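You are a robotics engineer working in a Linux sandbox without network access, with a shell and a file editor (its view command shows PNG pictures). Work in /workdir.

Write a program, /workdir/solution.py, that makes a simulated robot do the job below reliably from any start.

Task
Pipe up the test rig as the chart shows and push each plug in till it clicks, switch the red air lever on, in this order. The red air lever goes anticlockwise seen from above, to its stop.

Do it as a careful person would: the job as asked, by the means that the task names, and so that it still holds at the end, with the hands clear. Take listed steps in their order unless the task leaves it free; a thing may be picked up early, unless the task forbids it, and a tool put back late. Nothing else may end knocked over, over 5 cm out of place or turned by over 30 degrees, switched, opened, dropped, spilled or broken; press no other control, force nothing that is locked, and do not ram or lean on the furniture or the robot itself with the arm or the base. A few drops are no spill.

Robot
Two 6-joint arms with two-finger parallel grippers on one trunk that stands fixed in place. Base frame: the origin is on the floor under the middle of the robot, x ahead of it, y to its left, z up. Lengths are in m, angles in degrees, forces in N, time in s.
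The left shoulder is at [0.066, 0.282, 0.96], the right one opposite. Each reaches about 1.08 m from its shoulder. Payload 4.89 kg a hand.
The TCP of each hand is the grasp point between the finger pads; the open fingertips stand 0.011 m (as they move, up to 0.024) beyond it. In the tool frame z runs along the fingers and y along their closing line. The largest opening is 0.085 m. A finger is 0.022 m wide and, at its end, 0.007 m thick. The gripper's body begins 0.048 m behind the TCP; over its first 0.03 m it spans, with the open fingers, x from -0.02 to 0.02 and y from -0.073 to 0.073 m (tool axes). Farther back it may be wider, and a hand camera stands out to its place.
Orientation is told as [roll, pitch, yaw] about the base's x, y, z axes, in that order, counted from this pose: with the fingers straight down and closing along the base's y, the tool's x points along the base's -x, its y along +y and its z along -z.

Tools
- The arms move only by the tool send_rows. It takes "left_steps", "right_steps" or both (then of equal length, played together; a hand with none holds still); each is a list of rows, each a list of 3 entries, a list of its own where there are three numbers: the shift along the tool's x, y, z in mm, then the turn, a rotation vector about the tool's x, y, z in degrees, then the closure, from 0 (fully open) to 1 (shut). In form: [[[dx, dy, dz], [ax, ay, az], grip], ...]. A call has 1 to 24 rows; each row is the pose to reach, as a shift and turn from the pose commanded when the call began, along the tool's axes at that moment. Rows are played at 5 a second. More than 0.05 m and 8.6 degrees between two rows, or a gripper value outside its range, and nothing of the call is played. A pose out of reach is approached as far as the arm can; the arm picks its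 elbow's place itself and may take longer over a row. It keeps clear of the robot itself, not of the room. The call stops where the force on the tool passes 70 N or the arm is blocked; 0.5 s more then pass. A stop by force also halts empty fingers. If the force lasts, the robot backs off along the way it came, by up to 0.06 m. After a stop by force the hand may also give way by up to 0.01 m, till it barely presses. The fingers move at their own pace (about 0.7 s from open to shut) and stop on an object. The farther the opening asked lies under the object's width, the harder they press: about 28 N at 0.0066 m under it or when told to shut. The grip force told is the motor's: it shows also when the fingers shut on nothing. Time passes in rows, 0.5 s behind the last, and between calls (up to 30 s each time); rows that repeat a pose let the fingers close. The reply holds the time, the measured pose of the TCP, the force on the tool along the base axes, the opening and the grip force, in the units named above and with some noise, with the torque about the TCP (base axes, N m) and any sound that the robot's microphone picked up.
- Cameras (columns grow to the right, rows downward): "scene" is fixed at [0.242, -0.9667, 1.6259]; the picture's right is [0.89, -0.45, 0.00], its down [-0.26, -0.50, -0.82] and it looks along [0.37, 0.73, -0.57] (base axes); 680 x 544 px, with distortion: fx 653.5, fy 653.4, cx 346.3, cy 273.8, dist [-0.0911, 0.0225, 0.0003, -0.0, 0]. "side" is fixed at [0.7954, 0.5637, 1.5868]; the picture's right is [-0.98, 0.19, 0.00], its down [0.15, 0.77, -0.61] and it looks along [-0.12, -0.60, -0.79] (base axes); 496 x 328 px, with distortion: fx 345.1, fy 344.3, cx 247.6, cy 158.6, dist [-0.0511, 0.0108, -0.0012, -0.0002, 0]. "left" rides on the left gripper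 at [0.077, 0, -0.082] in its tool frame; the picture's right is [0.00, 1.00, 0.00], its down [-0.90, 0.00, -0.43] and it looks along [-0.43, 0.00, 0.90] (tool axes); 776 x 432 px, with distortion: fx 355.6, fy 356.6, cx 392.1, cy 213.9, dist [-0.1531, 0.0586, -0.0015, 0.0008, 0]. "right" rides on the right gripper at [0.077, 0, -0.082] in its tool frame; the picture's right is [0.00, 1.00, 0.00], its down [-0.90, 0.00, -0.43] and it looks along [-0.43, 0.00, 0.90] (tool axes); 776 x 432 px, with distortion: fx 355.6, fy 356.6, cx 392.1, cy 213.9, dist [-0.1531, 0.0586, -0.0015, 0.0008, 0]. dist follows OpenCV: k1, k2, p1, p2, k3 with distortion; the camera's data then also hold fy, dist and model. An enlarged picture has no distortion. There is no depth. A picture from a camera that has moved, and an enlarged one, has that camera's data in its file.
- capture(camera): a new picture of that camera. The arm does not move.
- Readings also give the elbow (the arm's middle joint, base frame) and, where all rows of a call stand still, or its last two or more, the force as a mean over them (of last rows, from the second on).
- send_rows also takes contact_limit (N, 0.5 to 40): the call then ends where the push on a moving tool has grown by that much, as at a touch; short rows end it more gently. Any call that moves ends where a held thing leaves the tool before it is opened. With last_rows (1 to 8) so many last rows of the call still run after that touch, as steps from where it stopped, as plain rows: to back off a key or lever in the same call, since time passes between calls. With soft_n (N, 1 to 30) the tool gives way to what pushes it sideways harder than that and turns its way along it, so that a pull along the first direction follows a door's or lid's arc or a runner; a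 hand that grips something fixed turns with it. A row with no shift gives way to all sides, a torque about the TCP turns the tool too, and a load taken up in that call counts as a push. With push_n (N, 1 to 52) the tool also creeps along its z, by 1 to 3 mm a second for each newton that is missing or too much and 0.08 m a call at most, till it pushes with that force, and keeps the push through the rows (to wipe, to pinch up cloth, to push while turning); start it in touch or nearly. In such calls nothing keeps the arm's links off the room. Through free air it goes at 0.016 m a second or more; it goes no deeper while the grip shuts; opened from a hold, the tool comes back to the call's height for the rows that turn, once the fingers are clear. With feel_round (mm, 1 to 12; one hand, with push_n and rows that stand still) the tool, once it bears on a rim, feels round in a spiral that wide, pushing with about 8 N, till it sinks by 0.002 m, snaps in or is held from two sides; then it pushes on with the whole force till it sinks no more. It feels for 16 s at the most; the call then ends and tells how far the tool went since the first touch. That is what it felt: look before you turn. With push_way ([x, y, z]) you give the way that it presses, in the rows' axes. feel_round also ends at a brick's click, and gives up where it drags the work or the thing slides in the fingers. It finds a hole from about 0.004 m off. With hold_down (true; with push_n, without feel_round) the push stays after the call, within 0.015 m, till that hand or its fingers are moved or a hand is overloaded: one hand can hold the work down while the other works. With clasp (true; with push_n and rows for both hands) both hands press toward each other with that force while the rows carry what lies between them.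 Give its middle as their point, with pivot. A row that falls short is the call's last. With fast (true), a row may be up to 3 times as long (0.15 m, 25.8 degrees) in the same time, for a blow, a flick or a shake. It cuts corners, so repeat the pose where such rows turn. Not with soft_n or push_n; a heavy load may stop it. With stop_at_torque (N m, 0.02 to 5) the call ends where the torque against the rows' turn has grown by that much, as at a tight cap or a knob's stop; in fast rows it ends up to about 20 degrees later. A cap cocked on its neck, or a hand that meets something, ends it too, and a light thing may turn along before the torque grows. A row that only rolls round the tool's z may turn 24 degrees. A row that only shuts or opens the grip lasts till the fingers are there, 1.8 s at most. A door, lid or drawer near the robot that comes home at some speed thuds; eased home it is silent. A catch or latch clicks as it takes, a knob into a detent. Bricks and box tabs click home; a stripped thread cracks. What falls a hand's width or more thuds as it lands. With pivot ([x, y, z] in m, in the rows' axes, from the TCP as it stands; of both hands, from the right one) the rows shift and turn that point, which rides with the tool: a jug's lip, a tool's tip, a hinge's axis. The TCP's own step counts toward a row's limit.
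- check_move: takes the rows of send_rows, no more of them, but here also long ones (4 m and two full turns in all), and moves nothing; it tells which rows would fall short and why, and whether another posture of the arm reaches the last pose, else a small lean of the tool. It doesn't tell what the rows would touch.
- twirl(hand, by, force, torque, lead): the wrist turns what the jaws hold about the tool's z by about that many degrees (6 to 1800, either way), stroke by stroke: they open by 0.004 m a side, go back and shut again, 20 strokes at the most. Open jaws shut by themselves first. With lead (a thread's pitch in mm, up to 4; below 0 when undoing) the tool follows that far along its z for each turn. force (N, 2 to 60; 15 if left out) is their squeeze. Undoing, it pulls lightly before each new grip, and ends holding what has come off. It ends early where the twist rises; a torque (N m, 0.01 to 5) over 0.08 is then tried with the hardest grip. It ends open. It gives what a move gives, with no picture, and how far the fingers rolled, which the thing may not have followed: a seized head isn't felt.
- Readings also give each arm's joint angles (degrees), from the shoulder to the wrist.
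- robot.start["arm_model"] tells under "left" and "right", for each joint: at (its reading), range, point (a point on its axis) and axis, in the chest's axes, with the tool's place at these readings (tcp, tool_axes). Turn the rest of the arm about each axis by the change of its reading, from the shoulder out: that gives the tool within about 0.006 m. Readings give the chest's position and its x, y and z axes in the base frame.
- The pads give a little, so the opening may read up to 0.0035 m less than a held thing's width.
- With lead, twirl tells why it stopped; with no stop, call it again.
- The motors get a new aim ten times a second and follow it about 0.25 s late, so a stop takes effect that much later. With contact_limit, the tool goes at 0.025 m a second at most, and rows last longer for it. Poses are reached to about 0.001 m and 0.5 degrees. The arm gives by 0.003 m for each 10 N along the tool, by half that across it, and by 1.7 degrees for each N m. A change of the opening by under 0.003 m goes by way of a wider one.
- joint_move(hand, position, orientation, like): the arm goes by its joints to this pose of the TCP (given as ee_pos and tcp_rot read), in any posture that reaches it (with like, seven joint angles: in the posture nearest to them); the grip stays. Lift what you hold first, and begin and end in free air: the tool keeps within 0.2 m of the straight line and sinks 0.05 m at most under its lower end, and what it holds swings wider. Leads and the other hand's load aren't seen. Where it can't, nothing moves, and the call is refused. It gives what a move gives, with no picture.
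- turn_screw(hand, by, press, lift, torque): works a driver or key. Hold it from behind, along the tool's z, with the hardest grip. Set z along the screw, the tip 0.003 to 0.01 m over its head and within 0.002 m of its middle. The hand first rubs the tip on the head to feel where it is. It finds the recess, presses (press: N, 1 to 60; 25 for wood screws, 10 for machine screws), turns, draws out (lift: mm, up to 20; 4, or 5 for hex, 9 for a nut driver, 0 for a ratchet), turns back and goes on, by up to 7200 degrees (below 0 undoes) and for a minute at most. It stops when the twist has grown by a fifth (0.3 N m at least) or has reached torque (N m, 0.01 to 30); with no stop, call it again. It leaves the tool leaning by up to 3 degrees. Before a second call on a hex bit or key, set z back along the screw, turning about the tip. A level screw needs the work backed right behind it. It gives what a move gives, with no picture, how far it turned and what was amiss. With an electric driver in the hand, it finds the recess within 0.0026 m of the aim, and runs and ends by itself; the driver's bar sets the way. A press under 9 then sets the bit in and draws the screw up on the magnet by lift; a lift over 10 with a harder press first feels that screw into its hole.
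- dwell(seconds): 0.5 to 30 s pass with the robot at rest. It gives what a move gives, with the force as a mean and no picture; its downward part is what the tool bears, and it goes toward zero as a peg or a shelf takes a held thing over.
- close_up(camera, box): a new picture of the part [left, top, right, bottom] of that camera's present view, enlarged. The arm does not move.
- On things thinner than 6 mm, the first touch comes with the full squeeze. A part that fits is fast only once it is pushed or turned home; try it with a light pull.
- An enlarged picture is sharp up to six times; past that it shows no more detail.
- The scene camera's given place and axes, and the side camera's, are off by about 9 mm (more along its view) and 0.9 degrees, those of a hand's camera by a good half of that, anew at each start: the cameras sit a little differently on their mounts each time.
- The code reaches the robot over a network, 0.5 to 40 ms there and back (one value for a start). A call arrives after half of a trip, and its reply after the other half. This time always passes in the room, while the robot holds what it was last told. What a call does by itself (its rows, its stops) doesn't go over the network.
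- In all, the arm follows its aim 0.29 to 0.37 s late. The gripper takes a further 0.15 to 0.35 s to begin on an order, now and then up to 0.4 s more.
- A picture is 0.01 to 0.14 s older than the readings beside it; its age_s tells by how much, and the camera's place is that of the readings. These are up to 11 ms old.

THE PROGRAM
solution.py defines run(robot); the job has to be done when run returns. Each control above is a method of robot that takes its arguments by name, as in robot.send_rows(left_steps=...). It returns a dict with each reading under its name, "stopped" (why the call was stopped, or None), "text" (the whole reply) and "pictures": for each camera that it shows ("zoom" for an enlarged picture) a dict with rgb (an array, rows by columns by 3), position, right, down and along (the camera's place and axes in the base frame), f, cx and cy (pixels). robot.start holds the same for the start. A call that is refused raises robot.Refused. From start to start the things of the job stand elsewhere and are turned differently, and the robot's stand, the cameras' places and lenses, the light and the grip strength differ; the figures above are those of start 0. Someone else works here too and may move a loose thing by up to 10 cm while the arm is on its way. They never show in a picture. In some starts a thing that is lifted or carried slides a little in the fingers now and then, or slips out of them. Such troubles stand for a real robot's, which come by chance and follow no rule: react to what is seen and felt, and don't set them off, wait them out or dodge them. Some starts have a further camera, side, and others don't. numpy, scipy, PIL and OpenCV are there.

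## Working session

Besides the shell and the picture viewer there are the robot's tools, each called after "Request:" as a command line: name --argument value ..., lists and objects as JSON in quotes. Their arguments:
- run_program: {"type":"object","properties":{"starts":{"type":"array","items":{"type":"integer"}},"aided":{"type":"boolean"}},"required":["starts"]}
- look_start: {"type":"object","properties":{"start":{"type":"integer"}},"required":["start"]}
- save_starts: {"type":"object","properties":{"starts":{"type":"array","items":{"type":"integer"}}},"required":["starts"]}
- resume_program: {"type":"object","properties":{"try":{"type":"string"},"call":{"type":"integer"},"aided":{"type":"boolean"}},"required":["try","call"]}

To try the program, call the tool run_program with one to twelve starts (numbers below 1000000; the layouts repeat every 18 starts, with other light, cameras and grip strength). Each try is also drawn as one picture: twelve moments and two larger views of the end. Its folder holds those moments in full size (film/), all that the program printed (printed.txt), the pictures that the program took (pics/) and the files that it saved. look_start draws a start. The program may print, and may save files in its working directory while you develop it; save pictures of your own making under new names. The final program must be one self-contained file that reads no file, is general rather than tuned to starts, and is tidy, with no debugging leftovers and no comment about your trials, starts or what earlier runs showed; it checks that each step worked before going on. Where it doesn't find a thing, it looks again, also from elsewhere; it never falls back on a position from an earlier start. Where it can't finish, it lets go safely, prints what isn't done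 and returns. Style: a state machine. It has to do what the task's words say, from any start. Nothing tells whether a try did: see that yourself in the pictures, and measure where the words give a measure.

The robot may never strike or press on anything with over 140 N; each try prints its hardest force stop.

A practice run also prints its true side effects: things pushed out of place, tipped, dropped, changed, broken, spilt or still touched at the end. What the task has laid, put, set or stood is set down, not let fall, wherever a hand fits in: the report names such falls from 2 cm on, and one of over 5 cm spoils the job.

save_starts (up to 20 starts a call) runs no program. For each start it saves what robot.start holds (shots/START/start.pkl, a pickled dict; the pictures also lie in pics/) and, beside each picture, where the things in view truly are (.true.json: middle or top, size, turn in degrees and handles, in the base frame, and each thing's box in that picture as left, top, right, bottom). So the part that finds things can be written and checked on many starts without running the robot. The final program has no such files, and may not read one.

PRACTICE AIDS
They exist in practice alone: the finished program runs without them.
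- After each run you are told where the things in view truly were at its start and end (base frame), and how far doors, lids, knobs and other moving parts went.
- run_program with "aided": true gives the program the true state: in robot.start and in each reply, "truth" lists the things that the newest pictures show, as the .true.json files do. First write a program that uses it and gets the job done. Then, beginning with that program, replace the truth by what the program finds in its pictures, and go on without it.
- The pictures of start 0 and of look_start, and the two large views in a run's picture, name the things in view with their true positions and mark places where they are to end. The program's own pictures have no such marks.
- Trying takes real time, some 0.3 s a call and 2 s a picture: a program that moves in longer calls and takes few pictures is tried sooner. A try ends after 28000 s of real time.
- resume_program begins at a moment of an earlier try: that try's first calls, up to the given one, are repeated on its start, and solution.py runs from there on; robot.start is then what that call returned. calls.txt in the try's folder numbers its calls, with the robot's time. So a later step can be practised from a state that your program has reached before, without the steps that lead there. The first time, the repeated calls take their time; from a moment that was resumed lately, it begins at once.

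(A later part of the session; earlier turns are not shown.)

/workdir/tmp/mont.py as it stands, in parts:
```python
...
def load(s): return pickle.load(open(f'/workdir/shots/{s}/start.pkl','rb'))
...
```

View /workdir/tmp/hand.png

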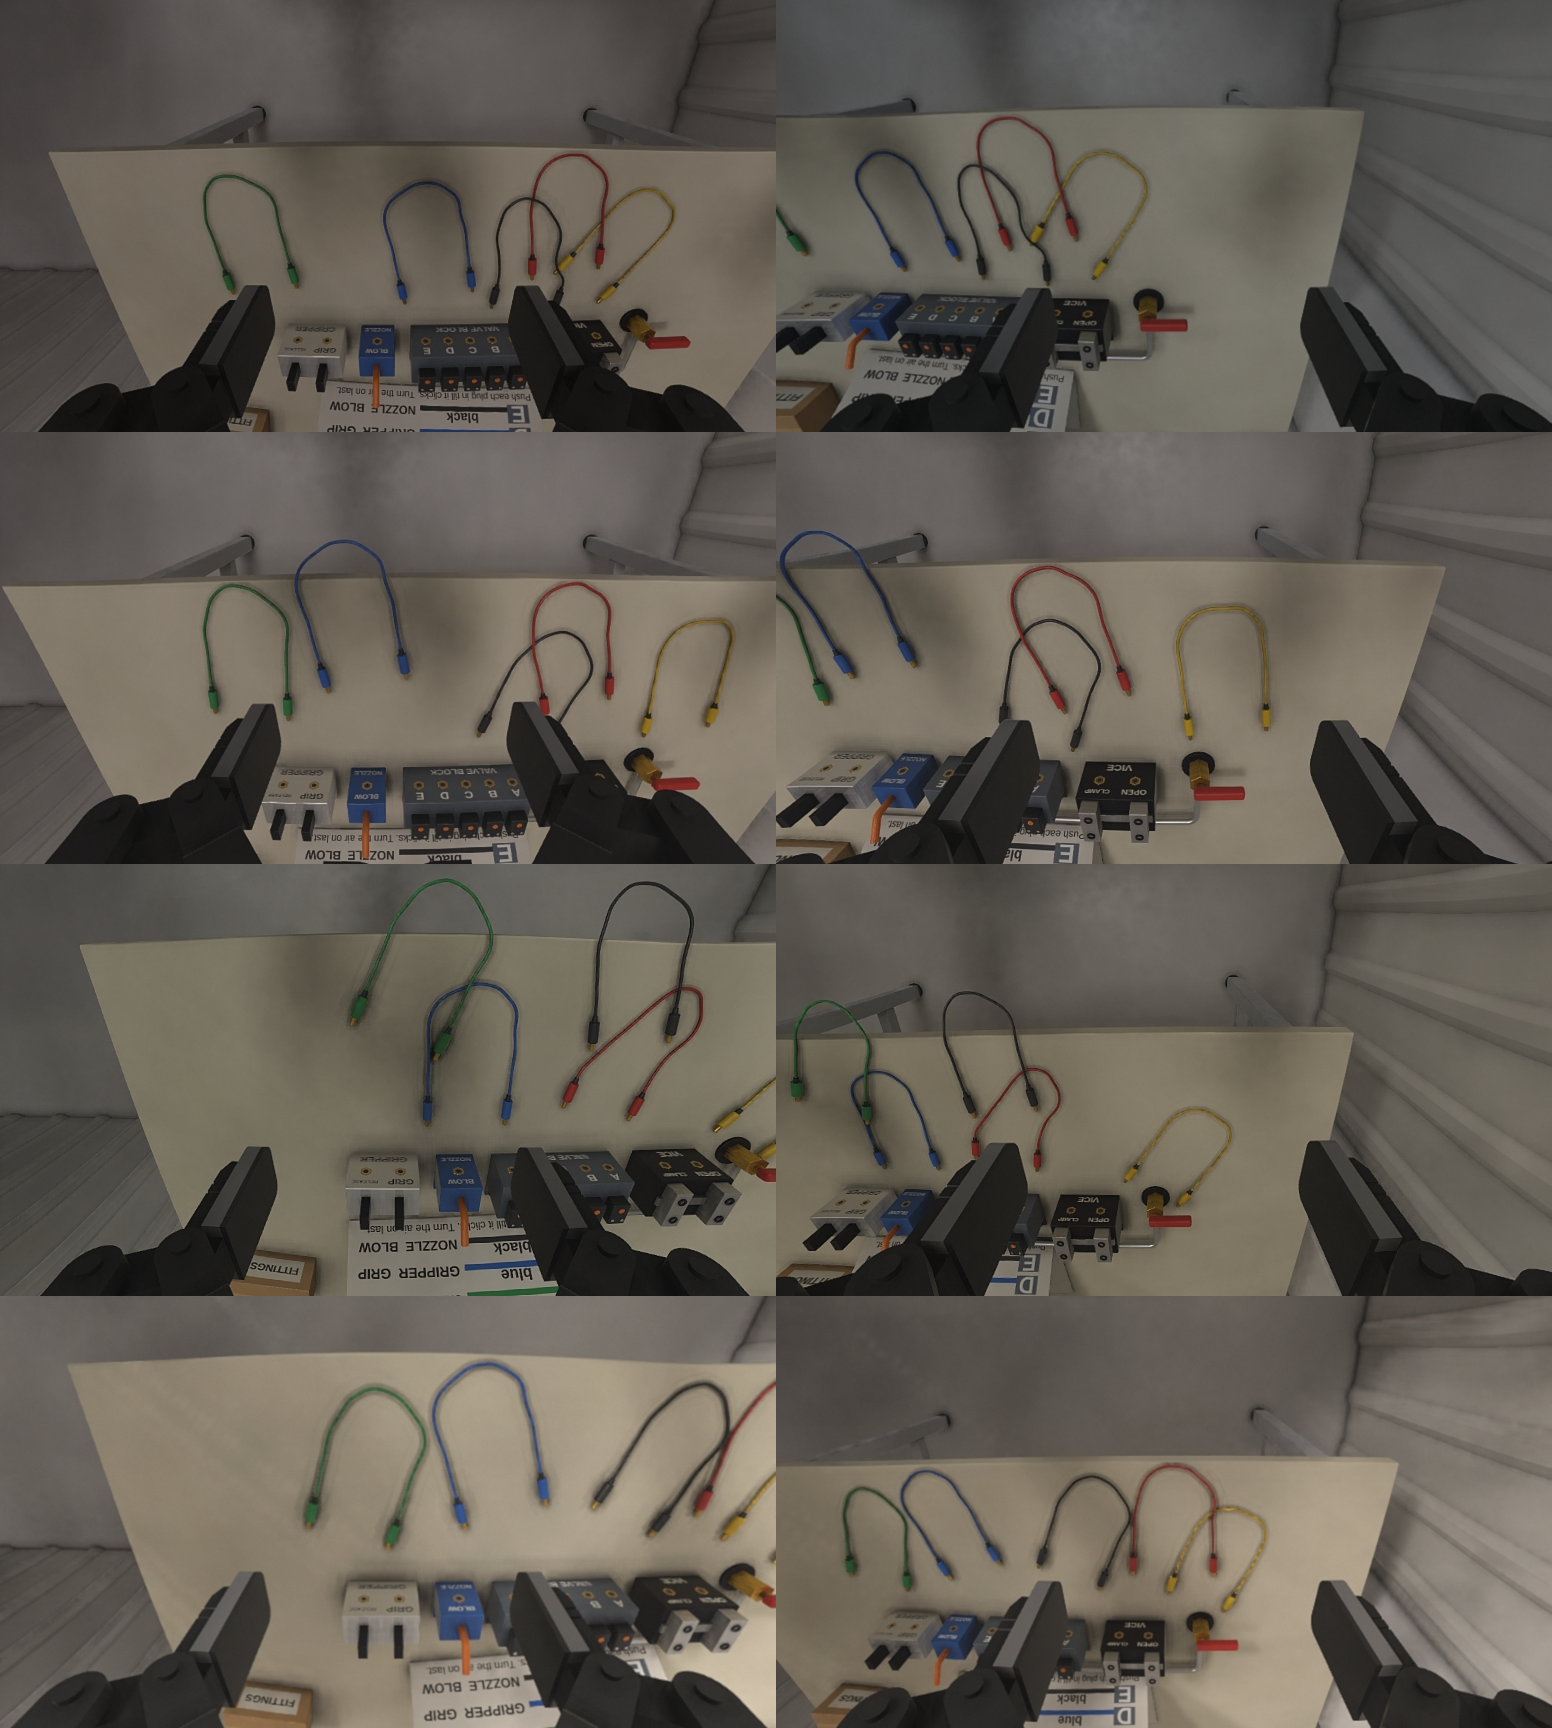

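```bash
cd /workdir; mkdir -p dev; cat > dev/base.py <<'E'
import pickle, time
import numpy as np, cv2
from scipy.spatial.transform import Rotation as Rot
R0 = np.diag([-1., 1., -1.])
def rpy(r=0, p=0, y=0): return Rot.from_euler('xyz', [r, p, y], degrees=True).as_matrix() @ R0
class Bot:
    def __init__(s, robot):
        s.r = robot; s.last = robot.start; s.grip = {'left': 0., 'right': 0.}; s.log = []
    def pose(s, h):
        return np.array(s.last[h + '_ee_pos']), rpy(*s.last[h + '_tcp_rot'])
    def note(s, rep, tag=''):
        s.last = rep; s.log.append((tag, rep)); return rep
    def rows(s, h, pts, step=0.045, turn=8.0):
        p0, Q0 = s.pose(h); rows = []; p, Q = p0, Q0
        for p1, Q1 in pts:
            rv = Rot.from_matrix(Q.T @ Q1).as_rotvec()
            n = max(1, int(np.ceil(max(np.linalg.norm(p1 - p) / step, np.degrees(np.linalg.norm(rv)) / turn))))
            for i in range(1, n + 1):
                pi = p + (p1 - p) * i / n; Qi = Q @ Rot.from_rotvec(rv * i / n).as_matrix()
                rows.append([(Q0.T @ (pi - p0) * 1000).tolist(), Rot.from_matrix(Q0.T @ Qi).as_rotvec(degrees=True).tolist(), s.grip[h]])
            p, Q = np.array(p1), Q1
        return rows
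    def go(s, h, p, Q=None, grip=None, step=0.045, hold=0, tag='', show=True, **kw):
        if Q is None: Q = s.pose(h)[1]
        if grip is not None: s.grip[h] = grip
        rows = s.rows(h, [(np.array(p, float), Q)], step)
        rows += [rows[-1]] * hold
        t = time.time()
        rep = s.note(s.r.send_rows(**{h + '_steps': rows}, **kw), tag)
        if show: s.show(h, tag, p)
        return rep
    def show(s, h, tag='', p=None):
        rep = s.last
        print(tag, 't', rep['t'], 'pos', rep[h + '_ee_pos'], 'err', None if p is None else np.round((np.array(rep[h + '_ee_pos']) - p) * 1000, 1), rep[h + '_tcp_rot'], 'F', rep[h + '_contact_force'], 'w', rep[h + '_gripper_width'], rep[h + '_gripper_force'], 'stop', rep['stopped'], list(rep.get('pictures', {})), {k: v for k, v in rep.items() if not k.startswith(('left_', 'right_', 'chest')) and k not in ('t', 'text', 'stopped', 'pictures', 'truth')})
    def cap(s, c, tag=''):
        rep = s.r.capture(camera=c); s.log.append((tag, rep)); return rep['pictures'][c]
    def zoom(s, c, box, tag=''):
        rep = s.r.close_up(camera=c, box=[int(v) for v in box]); s.log.append((tag, rep)); return rep['pictures']['zoom']
    def save(s): pickle.dump(s.log, open('log.pkl', 'wb'))
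def project(pic, P):
    P = np.atleast_2d(P) - pic['position']
    R = np.array([pic['right'], pic['down'], pic['along']])
    c = P @ R.T
    K = np.array([[pic['f'], 0, pic['cx']], [0, pic.get('fy', pic['f']), pic['cy']], [0, 0, 1.]])
    return cv2.projectPoints(c, np.zeros(3), np.zeros(3), K, np.array(pic.get('dist', np.zeros(5)), float))[0][:, 0]
E
cat > dev/e1.py <<'E'
def run(robot):
    b = Bot(robot)
    try:
        t=time.time()
        rep = b.go('right', [0.70, -0.15, 0.88], rpy(0, -25, 0), tag='look1'); print(rep['text']); print(time.time()-t)
        pic = b.cap('right', 'look1'); print(time.time()-t)
        rep = robot.capture(camera='right'); print(rep['text'], rep.keys())
        u = project(pic, [0.9, -0.15, 0.78])[0]
        z = b.zoom('right', [u[0]-120, u[1]-70, u[0]+120, u[1]+70], 'z1'); print({k:(v if k!='rgb' else v.shape) for k,v in z.items()}); print(time.time()-t)
        print(b.log[-1][1]['text'])
        b.go('right', [0.78, -0.02, 0.84], rpy(0, -35, 0), tag='look2'); pic=b.cap('right', 'look2')
        u = project(pic, [0.9, -0.02, 0.78])[0]
        z = b.zoom('right', [u[0]-65, u[1]-36, u[0]+65, u[1]+36], 'z2'); print({k:(v if k!='rgb' else v.shape) for k,v in z.items()})
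        b.go('right', [0.78, -0.20, 0.84], rpy(0, -35, 0), tag='look3'); pic=b.cap('right', 'look3')
        b.go('right', [0.76, -0.32, 0.80], rpy(0, -20, 8), grip=0.65, hold=3, tag='look4'); pic=b.cap('right', 'look4')
        u = project(pic, [0.772, -0.32, 0.746])[0]
        z = b.zoom('right', [u[0]-80, u[1]-80, u[0]+80, u[1]+80], 'z4'); print({k:(v if k!='rgb' else v.shape) for k,v in z.items()})
        b.go('left', [0.78, 0.17, 0.84], rpy(0, -35, 0), tag='look5'); pic=b.cap('left', 'look5')
        b.go('left', [0.70, 0.10, 0.88], rpy(0, -25, 0), tag='look6'); pic=b.cap('left', 'look6')
        b.cap('scene'); b.cap('side')
    finally:
        b.save()
E
cat dev/base.py dev/e1.py > solution.py
```

```text
(no output)
```

Request:
run_program --starts '[0]' --aided true

```text
start 0: the program ran to its end; ended at 13 s after 18 calls; force stops 0; side effects: none; picture: runs/002_start0/film.png
truly, at the start (base frame, m): yellow hose middle [0.693, 0.21, 0.743]; yellow plug middle [0.812, 0.196, 0.746], turned -124.0 degrees; yellow plug middle [0.751, 0.104, 0.746], turned -124.0 degrees; red hose middle [0.643, 0.089, 0.743]; red plug middle [0.74, 0.161, 0.747], turned -80.0 degrees; red plug middle [0.757, 0.052, 0.746], turned -81.0 degrees; black hose middle [0.713, 0.042, 0.747]; black plug middle [0.822, 0.108, 0.746], turned -95.0 degrees; black plug middle [0.813, -0.001, 0.746], turned -95.0 degrees; blue hose middle [0.685, -0.118, 0.743]; blue plug middle [0.779, -0.042, 0.746], turned -78.0 degrees; blue plug middle [0.802, -0.15, 0.746], turned -78.0 degrees; green hose middle [0.674, -0.389, 0.743]; green plug middle [0.772, -0.32, 0.746], turned -82.0 degrees; green plug middle [0.787, -0.429, 0.746], turned -82.0 degrees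; red air lever middle [0.88, 0.296, 0.798], turned to 0.0 degrees (shut 0.0, open 90.0)
truly, at the end (base frame, m): yellow hose middle [0.693, 0.21, 0.743]; yellow plug middle [0.812, 0.196, 0.746], turned -124.0 degrees; yellow plug middle [0.751, 0.104, 0.746], turned -124.0 degrees; red hose middle [0.643, 0.089, 0.743]; red plug middle [0.74, 0.161, 0.747], turned -80.0 degrees; red plug middle [0.757, 0.052, 0.746], turned -81.0 degrees; black hose middle [0.713, 0.042, 0.747]; black plug middle [0.822, 0.108, 0.746], turned -95.0 degrees; black plug middle [0.813, -0.001, 0.746], turned -95.0 degrees; blue hose middle [0.685, -0.118, 0.743]; blue plug middle [0.779, -0.042, 0.746], turned -78.0 degrees; blue plug middle [0.802, -0.15, 0.746], turned -78.0 degrees; green hose middle [0.674, -0.389, 0.743]; green plug middle [0.772, -0.32, 0.746], turned -82.0 degrees; green plug middle [0.787, -0.429, 0.746], turned -82.0 degrees; red air lever middle [0.88, 0.296, 0.798], turned to 0.0 degrees (shut 0.0, open 90.0)
truly, parts that move: red air lever turns from 0 (shut) to 90 (open) degrees: 0 at the start, 0 to 0 on the way, 0 at the end
eft_joint angles: [-2.5, 3.4, 0.0, 88.7, 92.2, 90.0, -2.5]
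left_elbow: [0.0836, 0.4169, 1.3811]
right_ee_pos: [0.6993, -0.1492, 0.8791]
right_tcp_rot: [-0.1, -24.8, -0.1]
right_contact_force: [0.2, 0.8, -0.2]
right_ft_torque: [0.01, -0.01, 0.01]
right_gripper_width: 0.0852
right_gripper_force: 0.0
right_joint angles: [13.9, 29.9, 0.0, 103.7, 157.7, 96.0, 12.8]
right_elbow: [0.2637, -0.3632, 1.3286]
right joints allow a turn about the tool's z of: [160.0, -180.0]
chest position: [0.0001, 0.0, 0.9601]
chest axes: [[1.0, 0.0001, -0.0001], [-0.0001, 1.0, 0.0], [0.0001, 0.0, 1.0]]
1.4773180484771729
2.991769790649414
taken dict_keys(['stopped', 'text', 'taken', 'truth', 'pictures'])
{'position': array([ 0.595 , -0.1488,  0.921 ]), 'right': array([ 3.4e-03,  1.0e+00, -9.0e-04]), 'down': array([ 0.6378, -0.0015,  0.7702]), 'along': array([ 0.7702, -0.0032, -0.6378]), 'f': 1045.8, 'cx': 388.9, 'cy': -67.9, 'age_s': 0.04, 'rgb': (436, 776, 3)}
5.335306882858276
2.94 times; it has an f, cx and cy of its own
look2 t 3.8 pos [0.78, -0.0214, 0.8399] err [ 0.  -1.4 -0.1] [0.1, -34.8, 0.1] F [-0.6, -0.1, -0.6] w 0.0852 0.1 stop None [] {"right joints allow a turn about the tool's z of": [150.0, -190.0]}
{'position': array([ 0.6704, -0.0214,  0.8629]), 'right': array([-0.0019,  1.    ,  0.0027]), 'down': array([ 0.4934, -0.0013,  0.8699]), 'along': array([ 0.8698,  0.003 , -0.4934]), 'f': 2086.2, 'cx': 382.6, 'cy': -138.7, 'age_s': 0.052, 'rgb': (436, 776, 3)}
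look3 t 6.1 pos [0.7804, -0.1981, 0.8439] err [0.4 1.9 3.9] [0.1, -35.1, 0.0] F [0.1, 0.6, 0.7] w 0.0852 0.1 stop None [] {"right joints allow a turn about the tool's z of": [160.0, -180.0]}
look4 t 8.8 pos [0.7611, -0.3208, 0.7988] err [ 1.1 -0.8 -1.2] [-0.3, -20.4, 7.9] F [-0.2, -0.5, 0.6] w 0.0305 0.1 stop None [] {"right joints allow a turn about the tool's z of": [180.0, -160.0]}
{'position': array([ 0.661 , -0.3341,  0.8485]), 'right': array([-0.1358,  0.9908, -0.0039]), 'down': array([0.6881, 0.0972, 0.7191]), 'along': array([ 0.7128,  0.0951, -0.6949]), 'f': 955.5, 'cx': 393.8, 'cy': 192.5, 'age_s': 0.051, 'rgb': (436, 776, 3)}
look5 t 11.4 pos [0.7786, 0.1711, 0.8394] err [-1.4  1.1 -0.6] [0.0, -34.8, 0.0] F [0.8, 0.5, -0.5] w 0.085 0.1 stop None [] {"left joints allow a turn about the tool's z of": [180.0, -160.0]}
look6 t 12.6 pos [0.7018, 0.0988, 0.8797] err [ 1.8 -1.2 -0.3] [0.0, -25.4, 0.0] F [-0.5, 0.2, -0.6] w 0.085 0.0 stop None [] {"left joints allow a turn about the tool's z of": [190.0, -150.0]}
```

```bash
cd /workdir; ls -R runs/002_start0; cat runs/002_start0/calls.txt; head -30 runs/002_start0/printed.txt; cat > dev/sheet.py <<'E'
import sys,glob,cv2,numpy as np,os
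# sheet.py out cols scale files...
out,cols,sc=sys.argv[1],int(sys.argv[2]),float(sys.argv[3]); fs=sys.argv[4:]
W,H=int(776*sc),int(436*sc); ims=[]
for f in fs:
    im=cv2.imread(f); k=min(W/im.shape[1],H/im.shape[0]); im=cv2.resize(im,None,fx=k,fy=k,interpolation=cv2.INTER_AREA)
    c=np.zeros((H,W,3),np.uint8); c[:im.shape[0],:im.shape[1]]=im[:H,:W]
    cv2.putText(c,os.path.basename(f)[:-4],(5,15),0,0.5,(0,255,255),1); ims.append(c)
while len(ims)%cols: ims.append(np.zeros((H,W,3),np.uint8))
cv2.imwrite(out,np.vstack([np.hstack(ims[i:i+cols]) for i in range(0,len(ims),cols)]))
E
python3 dev/sheet.py tmp/s.png 2 1 $(ls runs/002_start0/pics/*.png | grep -v 000_ | grep -v scene | grep -v side | tail -9)
```

```text
runs/002_start0:
calls.txt
film
film.png
log.pkl
pics
printed.txt
solution.py

runs/002_start0/film:
00_0s.png
01_0s.png
02_6s.png
03_6s.png
04_6s.png
05_11s.png
06_11s.png
07_13s.png
08_13s.png
09_13s.png
10_13s.png
11_13s.png

runs/002_start0/pics:
000_left.json
000_left.png
000_right.json
000_right.png
000_scene.json
000_scene.png
000_side.json
000_side.png
002_right.json
002_right.png
003_right.json
003_right.png
004_zoom.json
004_zoom.png
006_right.json
006_right.png
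007_zoom.json
007_zoom.png
010_right.json
010_right.png
012_right.json
012_right.png
013_zoom.json
013_zoom.png
016_left.json
016_left.png
018_left.json
018_left.png
019_scene.json
019_scene.png
020_side.json
020_side.png
1 2.2 s send_rows
2 2.2 s capture
3 2.3 s capture
4 2.3 s close_up
5 3.8 s send_rows
6 3.8 s capture
7 3.8 s close_up
8 6.1 s send_rows
9 6.2 s capture
10 8.8 s send_rows
11 8.9 s capture
12 8.9 s close_up
13 11.4 s send_rows
14 11.4 s capture
15 12.6 s send_rows
16 12.7 s capture
17 12.7 s capture
18 12.8 s capture
look1 t 2.2 pos [0.6993, -0.1492, 0.8791] err [-0.7  0.8 -0.9] [-0.1, -24.8, -0.1] F [0.2, 0.8, -0.2] w 0.0852 0.0 stop None [] {"right joints allow a turn about the tool's z of": [160.0, -180.0]}
t: 2.2
left_ee_pos: [0.5827, 0.3085, 1.1276]
left_tcp_rot: [0.0, 0.0, 0.0]
left_contact_force: [1.1, -0.5, 0.3]
left_ft_torque: [-0.01, -0.01, 0.04]
left_gripper_width: 0.085
left_gripper_force: 0.0
left_joint angles: [-2.5, 3.4, 0.0, 88.7, 92.2, 90.0, -2.5]
left_elbow: [0.0836, 0.4169, 1.3811]
right_ee_pos: [0.6993, -0.1492, 0.8791]
right_tcp_rot: [-0.1, -24.8, -0.1]
right_contact_force: [0.2, 0.8, -0.2]
right_ft_torque: [0.01, -0.01, 0.01]
right_gripper_width: 0.0852
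right_gripper_force: 0.0
right_joint angles: [13.9, 29.9, 0.0, 103.7, 157.7, 96.0, 12.8]
right_elbow: [0.2637, -0.3632, 1.3286]
right joints allow a turn about the tool's z of: [160.0, -180.0]
chest position: [0.0001, 0.0, 0.9601]
chest axes: [[1.0, 0.0001, -0.0001], [-0.0001, 1.0, 0.0], [0.0001, 0.0, 1.0]]
1.4773180484771729
2.991769790649414
taken dict_keys(['stopped', 'text', 'taken', 'truth', 'pictures'])
{'position': array([ 0.595 , -0.1488,  0.921 ]), 'right': array([ 3.4e-03,  1.0e+00, -9.0e-04]), 'down': array([ 0.6378, -0.0015,  0.7702]), 'along': array([ 0.7702, -0.0032, -0.6378]), 'f': 1045.8, 'cx': 388.9, 'cy': -67.9, 'age_s': 0.04, 'rgb': (436, 776, 3)}
5.335306882858276
2.94 times; it has an f, cx and cy of its own
look2 t 3.8 pos [0.78, -0.0214, 0.8399] err [ 0.  -1.4 -0.1] [0.1, -34.8, 0.1] F [-0.6, -0.1, -0.6] w 0.0852 0.1 stop None [] {"right joints allow a turn about the tool's z of": [150.0, -190.0]}
{'position': array([ 0.6704, -0.0214,  0.8629]), 'right': array([-0.0019,  1.    ,  0.0027]), 'down': array([ 0.4934, -0.0013,  0.8699]), 'along': array([ 0.8698,  0.003 , -0.4934]), 'f': 2086.2, 'cx': 382.6, 'cy': -138.7, 'age_s': 0.052, 'rgb': (436, 776, 3)}
look3 t 6.1 pos [0.7804, -0.1981, 0.8439] err [0.4 1.9 3.9] [0.1, -35.1, 0.0] F [0.1, 0.6, 0.7] w 0.0852 0.1 stop None [] {"right joints allow a turn about the tool's z of": [160.0, -180.0]}
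```

View /workdir/tmp/s.png

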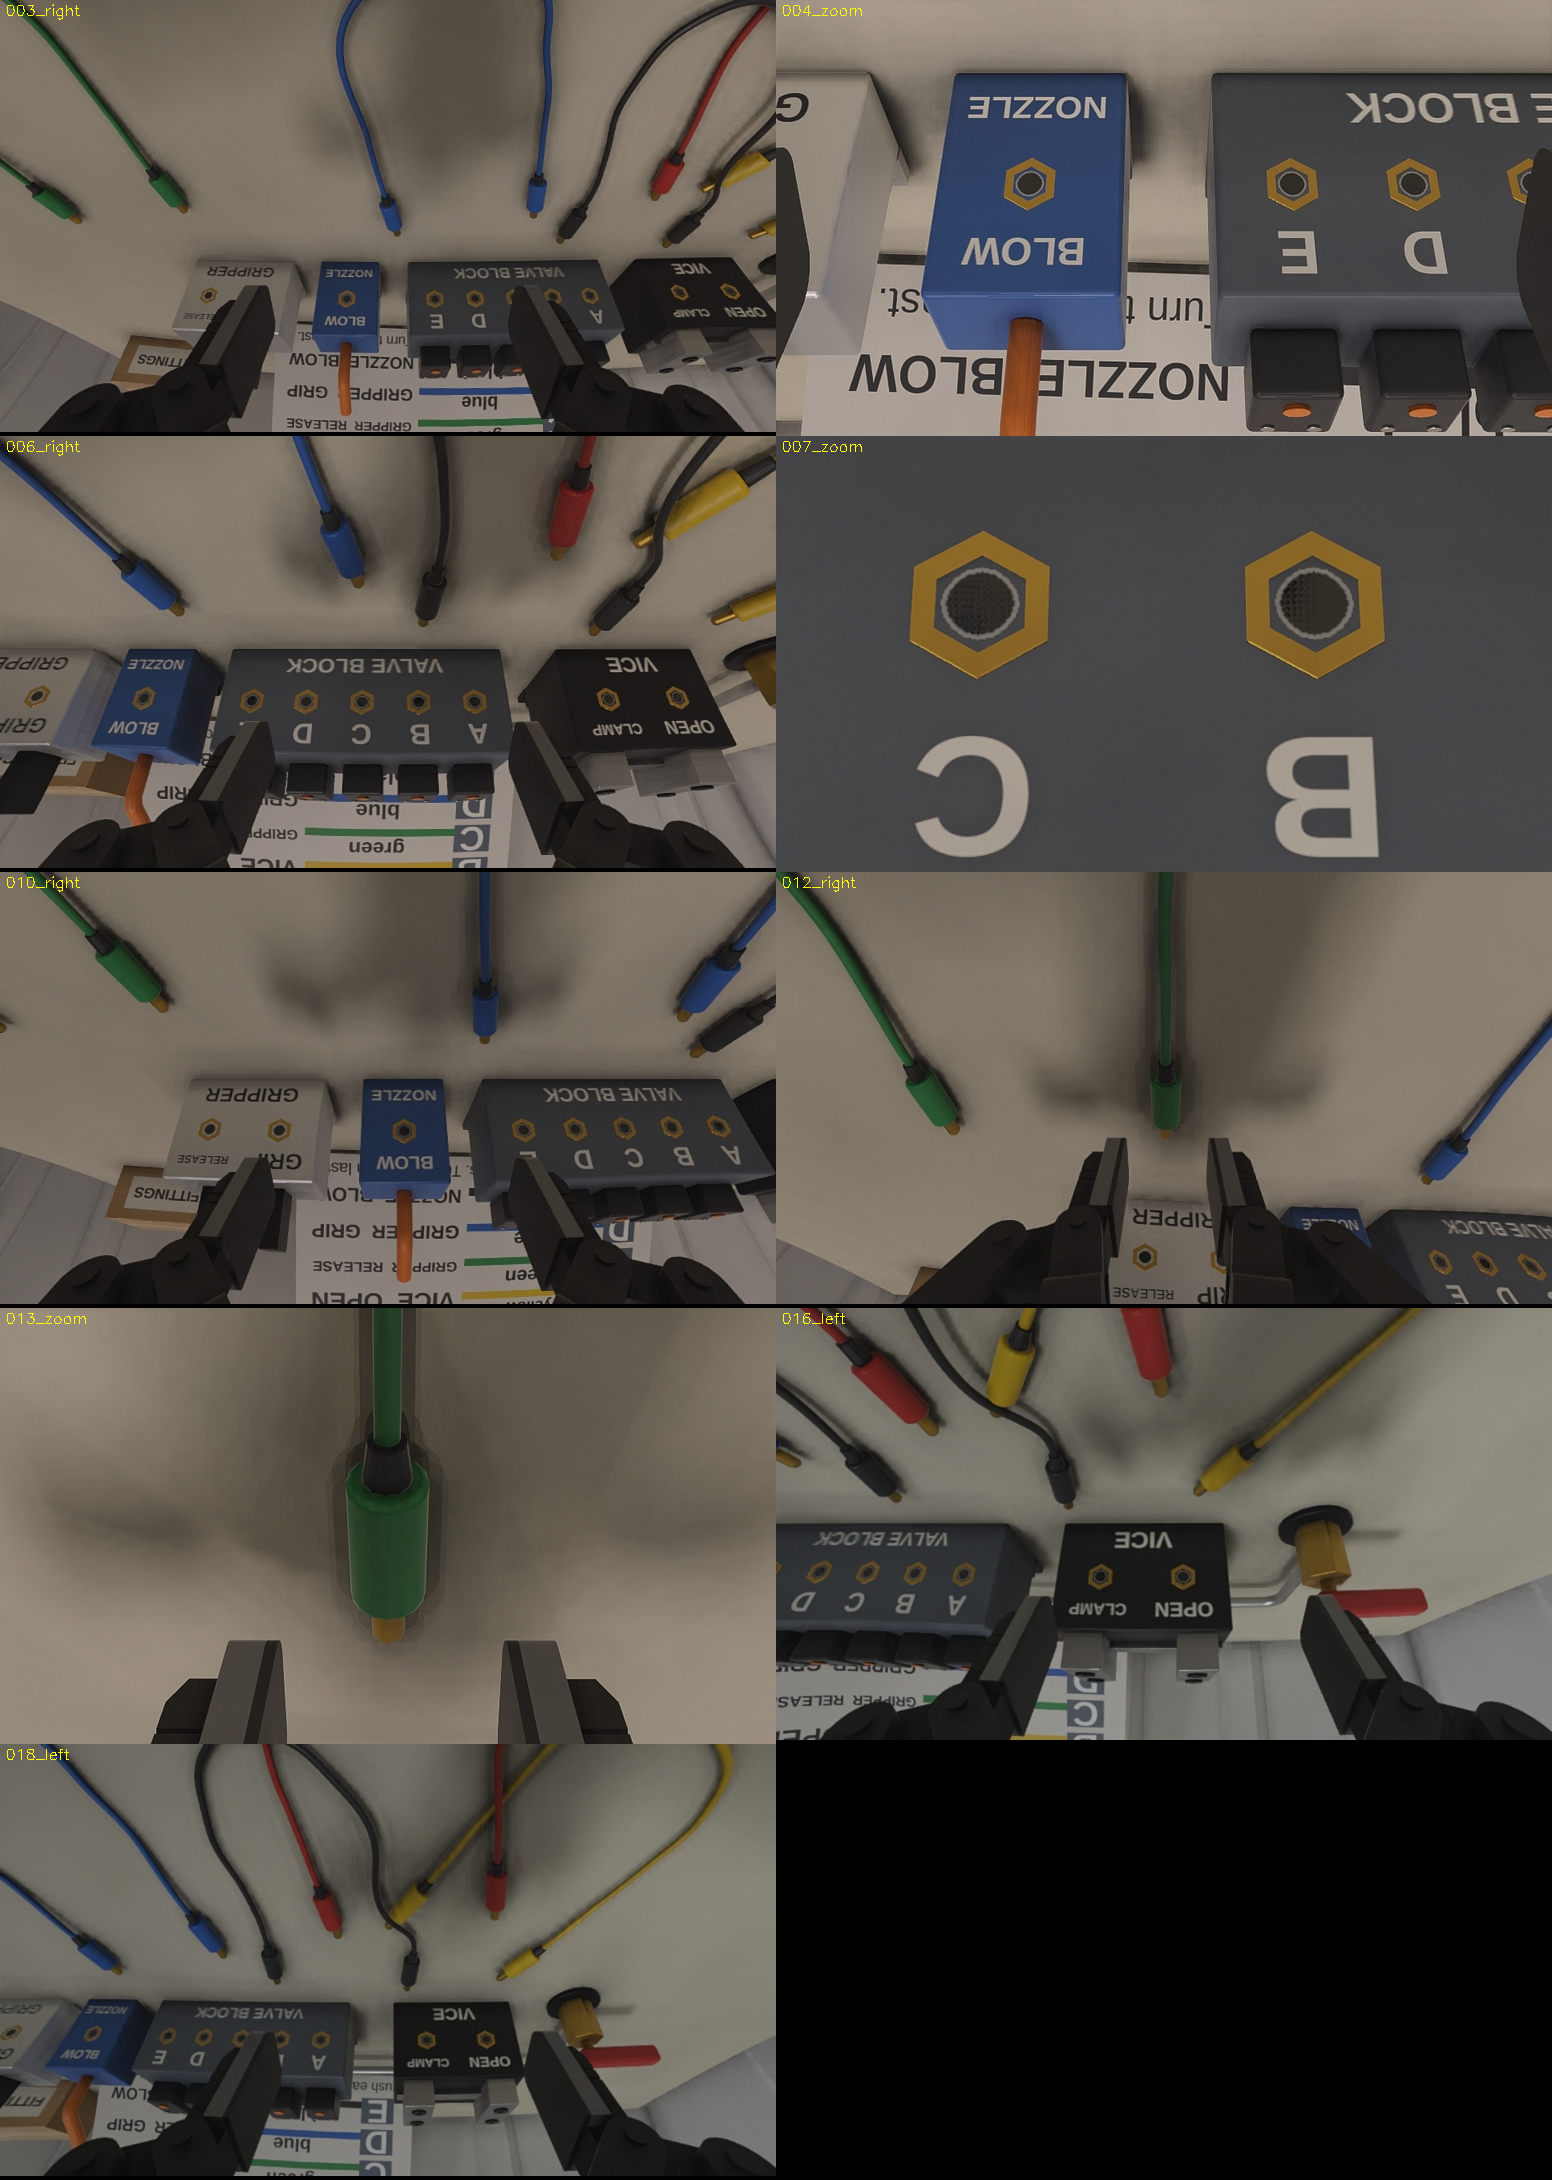

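```bash
cd /workdir; cat > tmp/ports.py <<'E'
import sys; sys.path.insert(0,'dev')
from base import *
log=pickle.load(open('runs/002_start0/log.pkl','rb'))
def rays(pic,uv):
    K=np.array([[pic['f'],0,pic['cx']],[0,pic.get('fy',pic['f']),pic['cy']],[0,0,1.]])
    n=cv2.undistortPointsIter(np.array(uv,float).reshape(-1,1,2),K,np.array(pic.get('dist',np.zeros(5)),float),None,None,(3,50,1e-10))[:,0]
    d=np.c_[n,np.ones(len(n))]@np.array([pic['right'],pic['down'],pic['along']])
    return d/np.linalg.norm(d,axis=1)[:,None]
def rings(pic):
    hsv=cv2.cvtColor(pic['rgb'],cv2.COLOR_RGB2HSV)
    m=((hsv[...,0]>12)&(hsv[...,0]<30)&(hsv[...,1]>110)&(hsv[...,2]>50)).astype(np.uint8)
    cs,h=cv2.findContours(m,cv2.RETR_CCOMP,cv2.CHAIN_APPROX_NONE)
    out=[]
    for c,hh in zip(cs,h[0]):
        if hh[3]<0 and hh[2]>=0:
            M=cv2.moments(c); a=cv2.contourArea(cs[hh[2]])
            if M['m00']>40 and a>0.15*M['m00']: out.append((M['m10']/M['m00'],M['m01']/M['m00'],M['m00']))
    return np.array(out)
obs={}
for tag,rep in log:
    for c,pic in rep.get('pictures',{}).items():
        if c in('scene','side'): continue
        r=rings(pic)
        if not len(r): continue
        d=rays(pic,r[:,:2]); p=pic['position']
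        X=p+d*((0.9-p[0])/d[:,0])[:,None]
        o=np.argsort(X[:,1]); print(tag,c,np.round(X[o,1:]*1000,1).tolist())
        for i in o:
            k=[k for k in obs if abs(k[1]-X[i,1])<0.012 and k[0]==(c=='left')]
            obs.setdefault(k[0] if k else (c=='left',X[i,1]),[]).append((p,d[i]))
for k in sorted(obs):
    if len(obs[k])<2: continue
    A=sum(np.eye(3)-np.outer(d,d) for p,d in obs[k]); b=sum((np.eye(3)-np.outer(d,d))@p for p,d in obs[k])
    X=np.linalg.lstsq(A,b,rcond=None)[0]; print(k[0],len(obs[k]),np.round(X*1000,1),[round(np.linalg.norm(np.cross(X-p,d))*1000,2) for p,d in obs[k]])
print(log[0][1]['truth'] if 'truth' in log[0][1] else None)
E
python3 tmp/ports.py | cut -c1-600
```

```text
look1 right [[-330.1, 770.9], [-193.1, 771.3], [-110.3, 771.3], [-72.0, 771.5], [42.4, 771.9], [140.4, 772.0]]
z1 zoom [[-192.8, 771.5]]
look2 right [[-292.0, 772.9], [-204.3, 773.1], [-119.7, 773.2], [-80.7, 773.3], [-41.7, 773.4], [-2.8, 773.5], [36.3, 773.5], [192.4, 774.0]]
z2 zoom [[-41.6, 773.9], [-2.6, 774.0]]
look3 right [[-329.6, 772.6], [-277.4, 772.6], [-189.7, 772.8], [-105.0, 773.1], [-65.9, 773.1], [-26.8, 773.1], [12.2, 773.2], [51.3, 773.4]]
look4 right [[-317.2, 773.0], [-92.7, 773.6], [-53.5, 773.8], [-14.5, 774.0]]
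look5 left [[-95.0, 775.4], [-55.8, 775.3], [-16.3, 775.3], [23.0, 775.3], [123.8, 775.1], [180.8, 775.1]]
look6 left [[-83.8, 773.8], [31.8, 773.5], [130.3, 773.6], [186.2, 773.7]]
False 2 [ 879.7 -318.   780.9] [np.float64(0.02), np.float64(0.02)]
False 4 [ 882.6 -190.4  779.9] [np.float64(0.2), np.float64(0.14), np.float64(0.02), np.float64(0.06)]
False 3 [ 882.4 -112.3  780.1] [np.float64(0.3), np.float64(0.11), np.float64(0.23)]
False 3 [882.3 -76.2 780.2] [np.float64(0.21), np.float64(0.08), np.float64(0.14)]
False 3 [909.2 -42.5 770.4] [np.float64(0.49), np.float64(0.1), np.float64(0.56)]
False 3 [909.1  -2.  770.5] [np.float64(0.56), np.float64(0.17), np.float64(0.62)]
False 3 [882.1  31.6 780.6] [np.float64(0.34), np.float64(0.19), np.float64(0.19)]
True 2 [880.2 -71.9 783.2] [np.float64(0.25), np.float64(0.25)]
True 2 [879.7  36.2 783.2] [np.float64(0.19), np.float64(0.19)]
True 2 [879.5 128.1 783.2] [np.float64(0.31), np.float64(0.31)]
True 2 [879.5 180.1 783.3] [np.float64(0.38), np.float64(0.38)]
[{'name': 'yellow hose', 'centre': [0.693, 0.21, 0.743], 'corners': [[0.672, 0.27, 0.742], [0.63, 0.206, 0.742], [0.733, 0.117, 0.746], [0.794, 0.208, 0.746]], 'top_z': 0.746}, {'name': 'yellow plug', 'centre': [0.812, 0.196, 0.746], 'size': [0.013, 0.013, 0.048], 'yaw': -124.0, 'tilt': 90, 'foot_top_z': [0.74, 0.753]}, {'name': 'yellow plug', 'centre': [0.751, 0.104, 0.746], 'size': [0.013, 0.013, 0.048], 'yaw': -124.0, 'tilt': 90, 'foot_top_z': [0.74, 0.753]}, {'name': 'red hose', 'centre': [0.643, 0.089, 0.743], 'corners': [[0.718, 0.157, 0.747], [0.598, 0.128, 0.742], [0.596, 0.046, 0.742]
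```

```bash
cd /workdir; cat >> dev/base.py <<'E'
def rays(pic,uv):
    K=np.array([[pic['f'],0,pic['cx']],[0,pic.get('fy',pic['f']),pic['cy']],[0,0,1.]])
    n=cv2.undistortPointsIter(np.array(uv,float).reshape(-1,1,2),K,np.array(pic.get('dist',np.zeros(5)),float),None,None,(3,50,1e-10))[:,0]
    d=np.c_[n,np.ones(len(n))]@np.array([pic['right'],pic['down'],pic['along']])
    return d/np.linalg.norm(d,axis=1)[:,None]
def zoom_at(b,c,pic,P,half,tag=''):
    u=project(pic,P)[0]; H,W=pic['rgb'].shape[:2]
    hw,hh=half,half*H/W
    x=np.clip(u[0],hw,W-hw); y=np.clip(u[1],hh,H-hh)
    return b.zoom(c,[x-hw,y-hh,x+hw,y+hh],tag)
E
cat > dev/e2.py <<'E'
def run(robot):
    b = Bot(robot); h='right'
    try:
        Q=rpy(0,-20,0)
        b.go(h,[0.80,-0.24,0.80],Q,grip=0.85,hold=2,tag='above')
        b.go(h,[0.80,-0.24,0.775],Q,hold=2,tag='above')
        rep=b.go(h,[0.80,-0.24,0.76],Q,step=0.001,contact_limit=2,tag='touch'); print(rep['text'])
        b.go(h,[0.80,-0.24,0.80],Q,grip=0.7,hold=2,tag='up')
        # other hand looks from the side
        b.go('left',[0.74,0.0,0.86],rpy(0,-30,-60),tag='side')
        c=np.array([0.772,-0.32,0.7465]); yaw=8; a=np.array([np.cos(np.radians(yaw)),np.sin(np.radians(yaw)),0])
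        Q=rpy(0,-20,yaw); g=c-a*0.008; g[2]=0.768
        b.go(h,g+[0,0,0.03],Q,hold=1,tag='pre')
        b.go(h,g+[0,0,0.006],Q,hold=1,tag='pre2')
        b.go(h,g,Q,hold=1,tag='down')
        pic=b.cap(h,'open'); zoom_at(b,h,pic,c,130,'open')
        pic=b.cap('left'); zoom_at(b,'left',pic,c,65)
        b.go(h,b.pose(h)[0],grip=1,tag='close')
        pic=b.cap(h,'closed'); zoom_at(b,h,pic,c,130,'closed')
        Q=rpy(0,-20,0)
        port=np.array([0.88,-0.32,0.78]); off=np.array([0.008+0.024,0,0.7465-0.768])
        b.go(h,b.pose(h)[0]+[0,0,0.035],tag='lift')
        b.go(h,port-off-[0.015,0,0],Q,hold=1,tag='front')
        b.go(h,port-off-[0.015,0,0],Q,hold=1,tag='front')
        pic=b.cap(h,'front'); zoom_at(b,h,pic,port-[0.03,0,0],130,'front')
        pic=b.cap('left'); zoom_at(b,'left',pic,port-[0.02,0,0],65)
        pic=b.cap('scene'); zoom_at(b,'scene',pic,port-[0.02,0,0],57)
        for i in range(14):
            rep=b.go(h,b.pose(h)[0]+[0.003,0,0],Q,hold=2,tag='push%d'%i)
            if abs(rep['right_contact_force'][0])>35: break
        print(rep['text'])
        pic=b.cap(h,'in'); zoom_at(b,h,pic,port-[0.03,0,0],130,'in')
        pic=b.cap('left'); zoom_at(b,'left',pic,port-[0.02,0,0],65)
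        print([t for t in b.log[-1][1]['truth'] if 'green plug' in t['name']])
    finally:
        b.save()
E
cat dev/base.py dev/e2.py > solution.py
```

```text
(no output)
```

Request:
run_program --starts '[0]' --aided true

```text
start 0: the program ran to its end; ended at 34 s after 40 calls; force stops 0; side effects: ar green hose a is still touched; picture: runs/003_start0/film.png
truly, at the start (base frame, m): yellow hose middle [0.693, 0.21, 0.743]; yellow plug middle [0.812, 0.196, 0.746], turned -124.0 degrees; yellow plug middle [0.751, 0.104, 0.746], turned -124.0 degrees; red hose middle [0.643, 0.089, 0.743]; red plug middle [0.74, 0.161, 0.747], turned -80.0 degrees; red plug middle [0.757, 0.052, 0.746], turned -81.0 degrees; black hose middle [0.713, 0.042, 0.747]; black plug middle [0.822, 0.108, 0.746], turned -95.0 degrees; black plug middle [0.813, -0.001, 0.746], turned -95.0 degrees; blue hose middle [0.685, -0.118, 0.743]; blue plug middle [0.779, -0.042, 0.746], turned -78.0 degrees; blue plug middle [0.802, -0.15, 0.746], turned -78.0 degrees; green hose middle [0.674, -0.389, 0.743]; green plug middle [0.772, -0.32, 0.746], turned -82.0 degrees; green plug middle [0.787, -0.429, 0.746], turned -82.0 degrees; red air lever middle [0.88, 0.296, 0.798], turned to 0.0 degrees (shut 0.0, open 90.0)
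truly, at the end (base frame, m): yellow hose middle [0.693, 0.21, 0.743]; yellow plug middle [0.812, 0.196, 0.746], turned -124.0 degrees; yellow plug middle [0.751, 0.104, 0.746], turned -124.0 degrees; red hose middle [0.643, 0.089, 0.743]; red plug middle [0.74, 0.161, 0.747], turned -80.0 degrees; red plug middle [0.757, 0.052, 0.746], turned -81.0 degrees; black hose middle [0.713, 0.042, 0.747]; black plug middle [0.822, 0.108, 0.746], turned -95.0 degrees; black plug middle [0.813, -0.001, 0.746], turned -95.0 degrees; blue hose middle [0.685, -0.118, 0.743]; blue plug middle [0.779, -0.042, 0.746], turned -78.0 degrees; blue plug middle [0.802, -0.15, 0.746], turned -78.0 degrees; green hose middle [0.727, -0.352, 0.753]; green plug middle [0.863, -0.319, 0.78], turned -90.0 degrees; green plug middle [0.792, -0.435, 0.747], turned -100.0 degrees; red air lever middle [0.88, 0.296, 0.798], turned to 0.0 degrees (shut 0.0, open 90.0)
truly, parts that move: red air lever turns from 0 (shut) to 90 (open) degrees: 0 at the start, 0 to 0 on the way, 0 at the end
 [-0.3, -19.9, 0.3] F [-3.3, 2.2, 1.6] w 0.0128 27.7 stop None [] {"right joints allow a turn about the tool's z of": [170.0, -170.0]}
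push6 t 28.0 pos [0.8506, -0.3193, 0.8019] err [-1.5  0.   0.2] [0.3, -19.8, -0.3] F [-8.6, 1.5, 0.9] w 0.0128 27.9 stop None [] {"right joints allow a turn about the tool's z of": [170.0, -170.0]}
push7 t 29.2 pos [0.8519, -0.3192, 0.802] err [-1.7  0.1  0.1] [0.2, -19.6, 0.0] F [-12.7, 2.5, 2.0] w 0.0128 27.9 stop None [] {"right joints allow a turn about the tool's z of": [170.0, -170.0]}
push8 t 30.4 pos [0.8558, -0.3193, 0.8016] err [ 0.9 -0.1 -0.4] [-0.1, -20.0, 0.3] F [-10.4, 2.9, 1.2] w 0.0128 28.1 stop None [] {"right joints allow a turn about the tool's z of": [170.0, -170.0], 'heard': 'snap'}
push9 t 31.7 pos [0.8561, -0.319, 0.8017] err [-2.7  0.3  0.1] [0.0, -19.7, -0.3] F [-17.1, 3.2, 1.3] w 0.0128 27.7 stop None [] {"right joints allow a turn about the tool's z of": [170.0, -170.0]}
push10 t 32.9 pos [0.8565, -0.3191, 0.8016] err [-2.6 -0.1 -0.1] [-0.1, -19.7, 0.0] F [-27.1, 2.2, 4.4] w 0.0128 28.0 stop None [] {"right joints allow a turn about the tool's z of": [170.0, -170.0]}
push11 t 34.1 pos [0.8567, -0.3191, 0.8018] err [-2.8  0.   0.2] [-0.1, -19.3, 0.0] F [-37.8, 1.2, 3.6] w 0.0128 27.3 stop None [] {"right joints allow a turn about the tool's z of": [170.0, -170.0]}
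t: 34.1
left_ee_pos: [0.7392, -0.0008, 0.8593]
left_tcp_rot: [0.1, -30.2, -60.0]
left_contact_force: [0.1, -0.6, -0.3]
left_mean force: [0.22, 0.23, 0.18]
left_ft_torque: [0.02, 0.0, 0.0]
left_gripper_width: 0.085
left_gripper_force: 0.1
left_joint angles: [15.9, 42.0, 0.0, 86.9, 151.6, 69.6, -39.9]
left_elbow: [0.3333, 0.3351, 1.2783]
right_ee_pos: [0.8567, -0.3191, 0.8018]
right_tcp_rot: [-0.1, -19.3, 0.0]
right_contact_force: [-37.8, 1.2, 3.6]
right_mean force: [-36.84, 1.6, 3.53]
right_ft_torque: [0.06, 0.65, 0.07]
right_gripper_width: 0.0128
right_gripper_force: 27.3
right_joint angles: [-2.6, 47.8, 0.0, 81.6, 148.6, 89.2, -2.4]
right_elbow: [0.377, -0.4268, 1.2433]
right joints allow a turn about the tool's z of: [170.0, -170.0]
chest position: [-0.0008, 0.0001, 0.9599]
chest axes: [[1.0, 0.0, 0.0009], [0.0, 1.0, -0.0001], [-0.0009, 0.0001, 1.0]]
[{'name': 'green plug', 'centre': [0.863, -0.319, 0.78], 'size': [0.013, 0.013, 0.048], 'yaw': -90.0, 'tilt': 90, 'foot_top_z': [0.773, 0.787]}, {'name': 'green plug', 'centre': [0.792, -0.435, 0.747], 'size': [0.013, 0.013, 0.048], 'yaw': -100.0, 'tilt': 90, 'foot_top_z': [0.739, 0.754]}]
```

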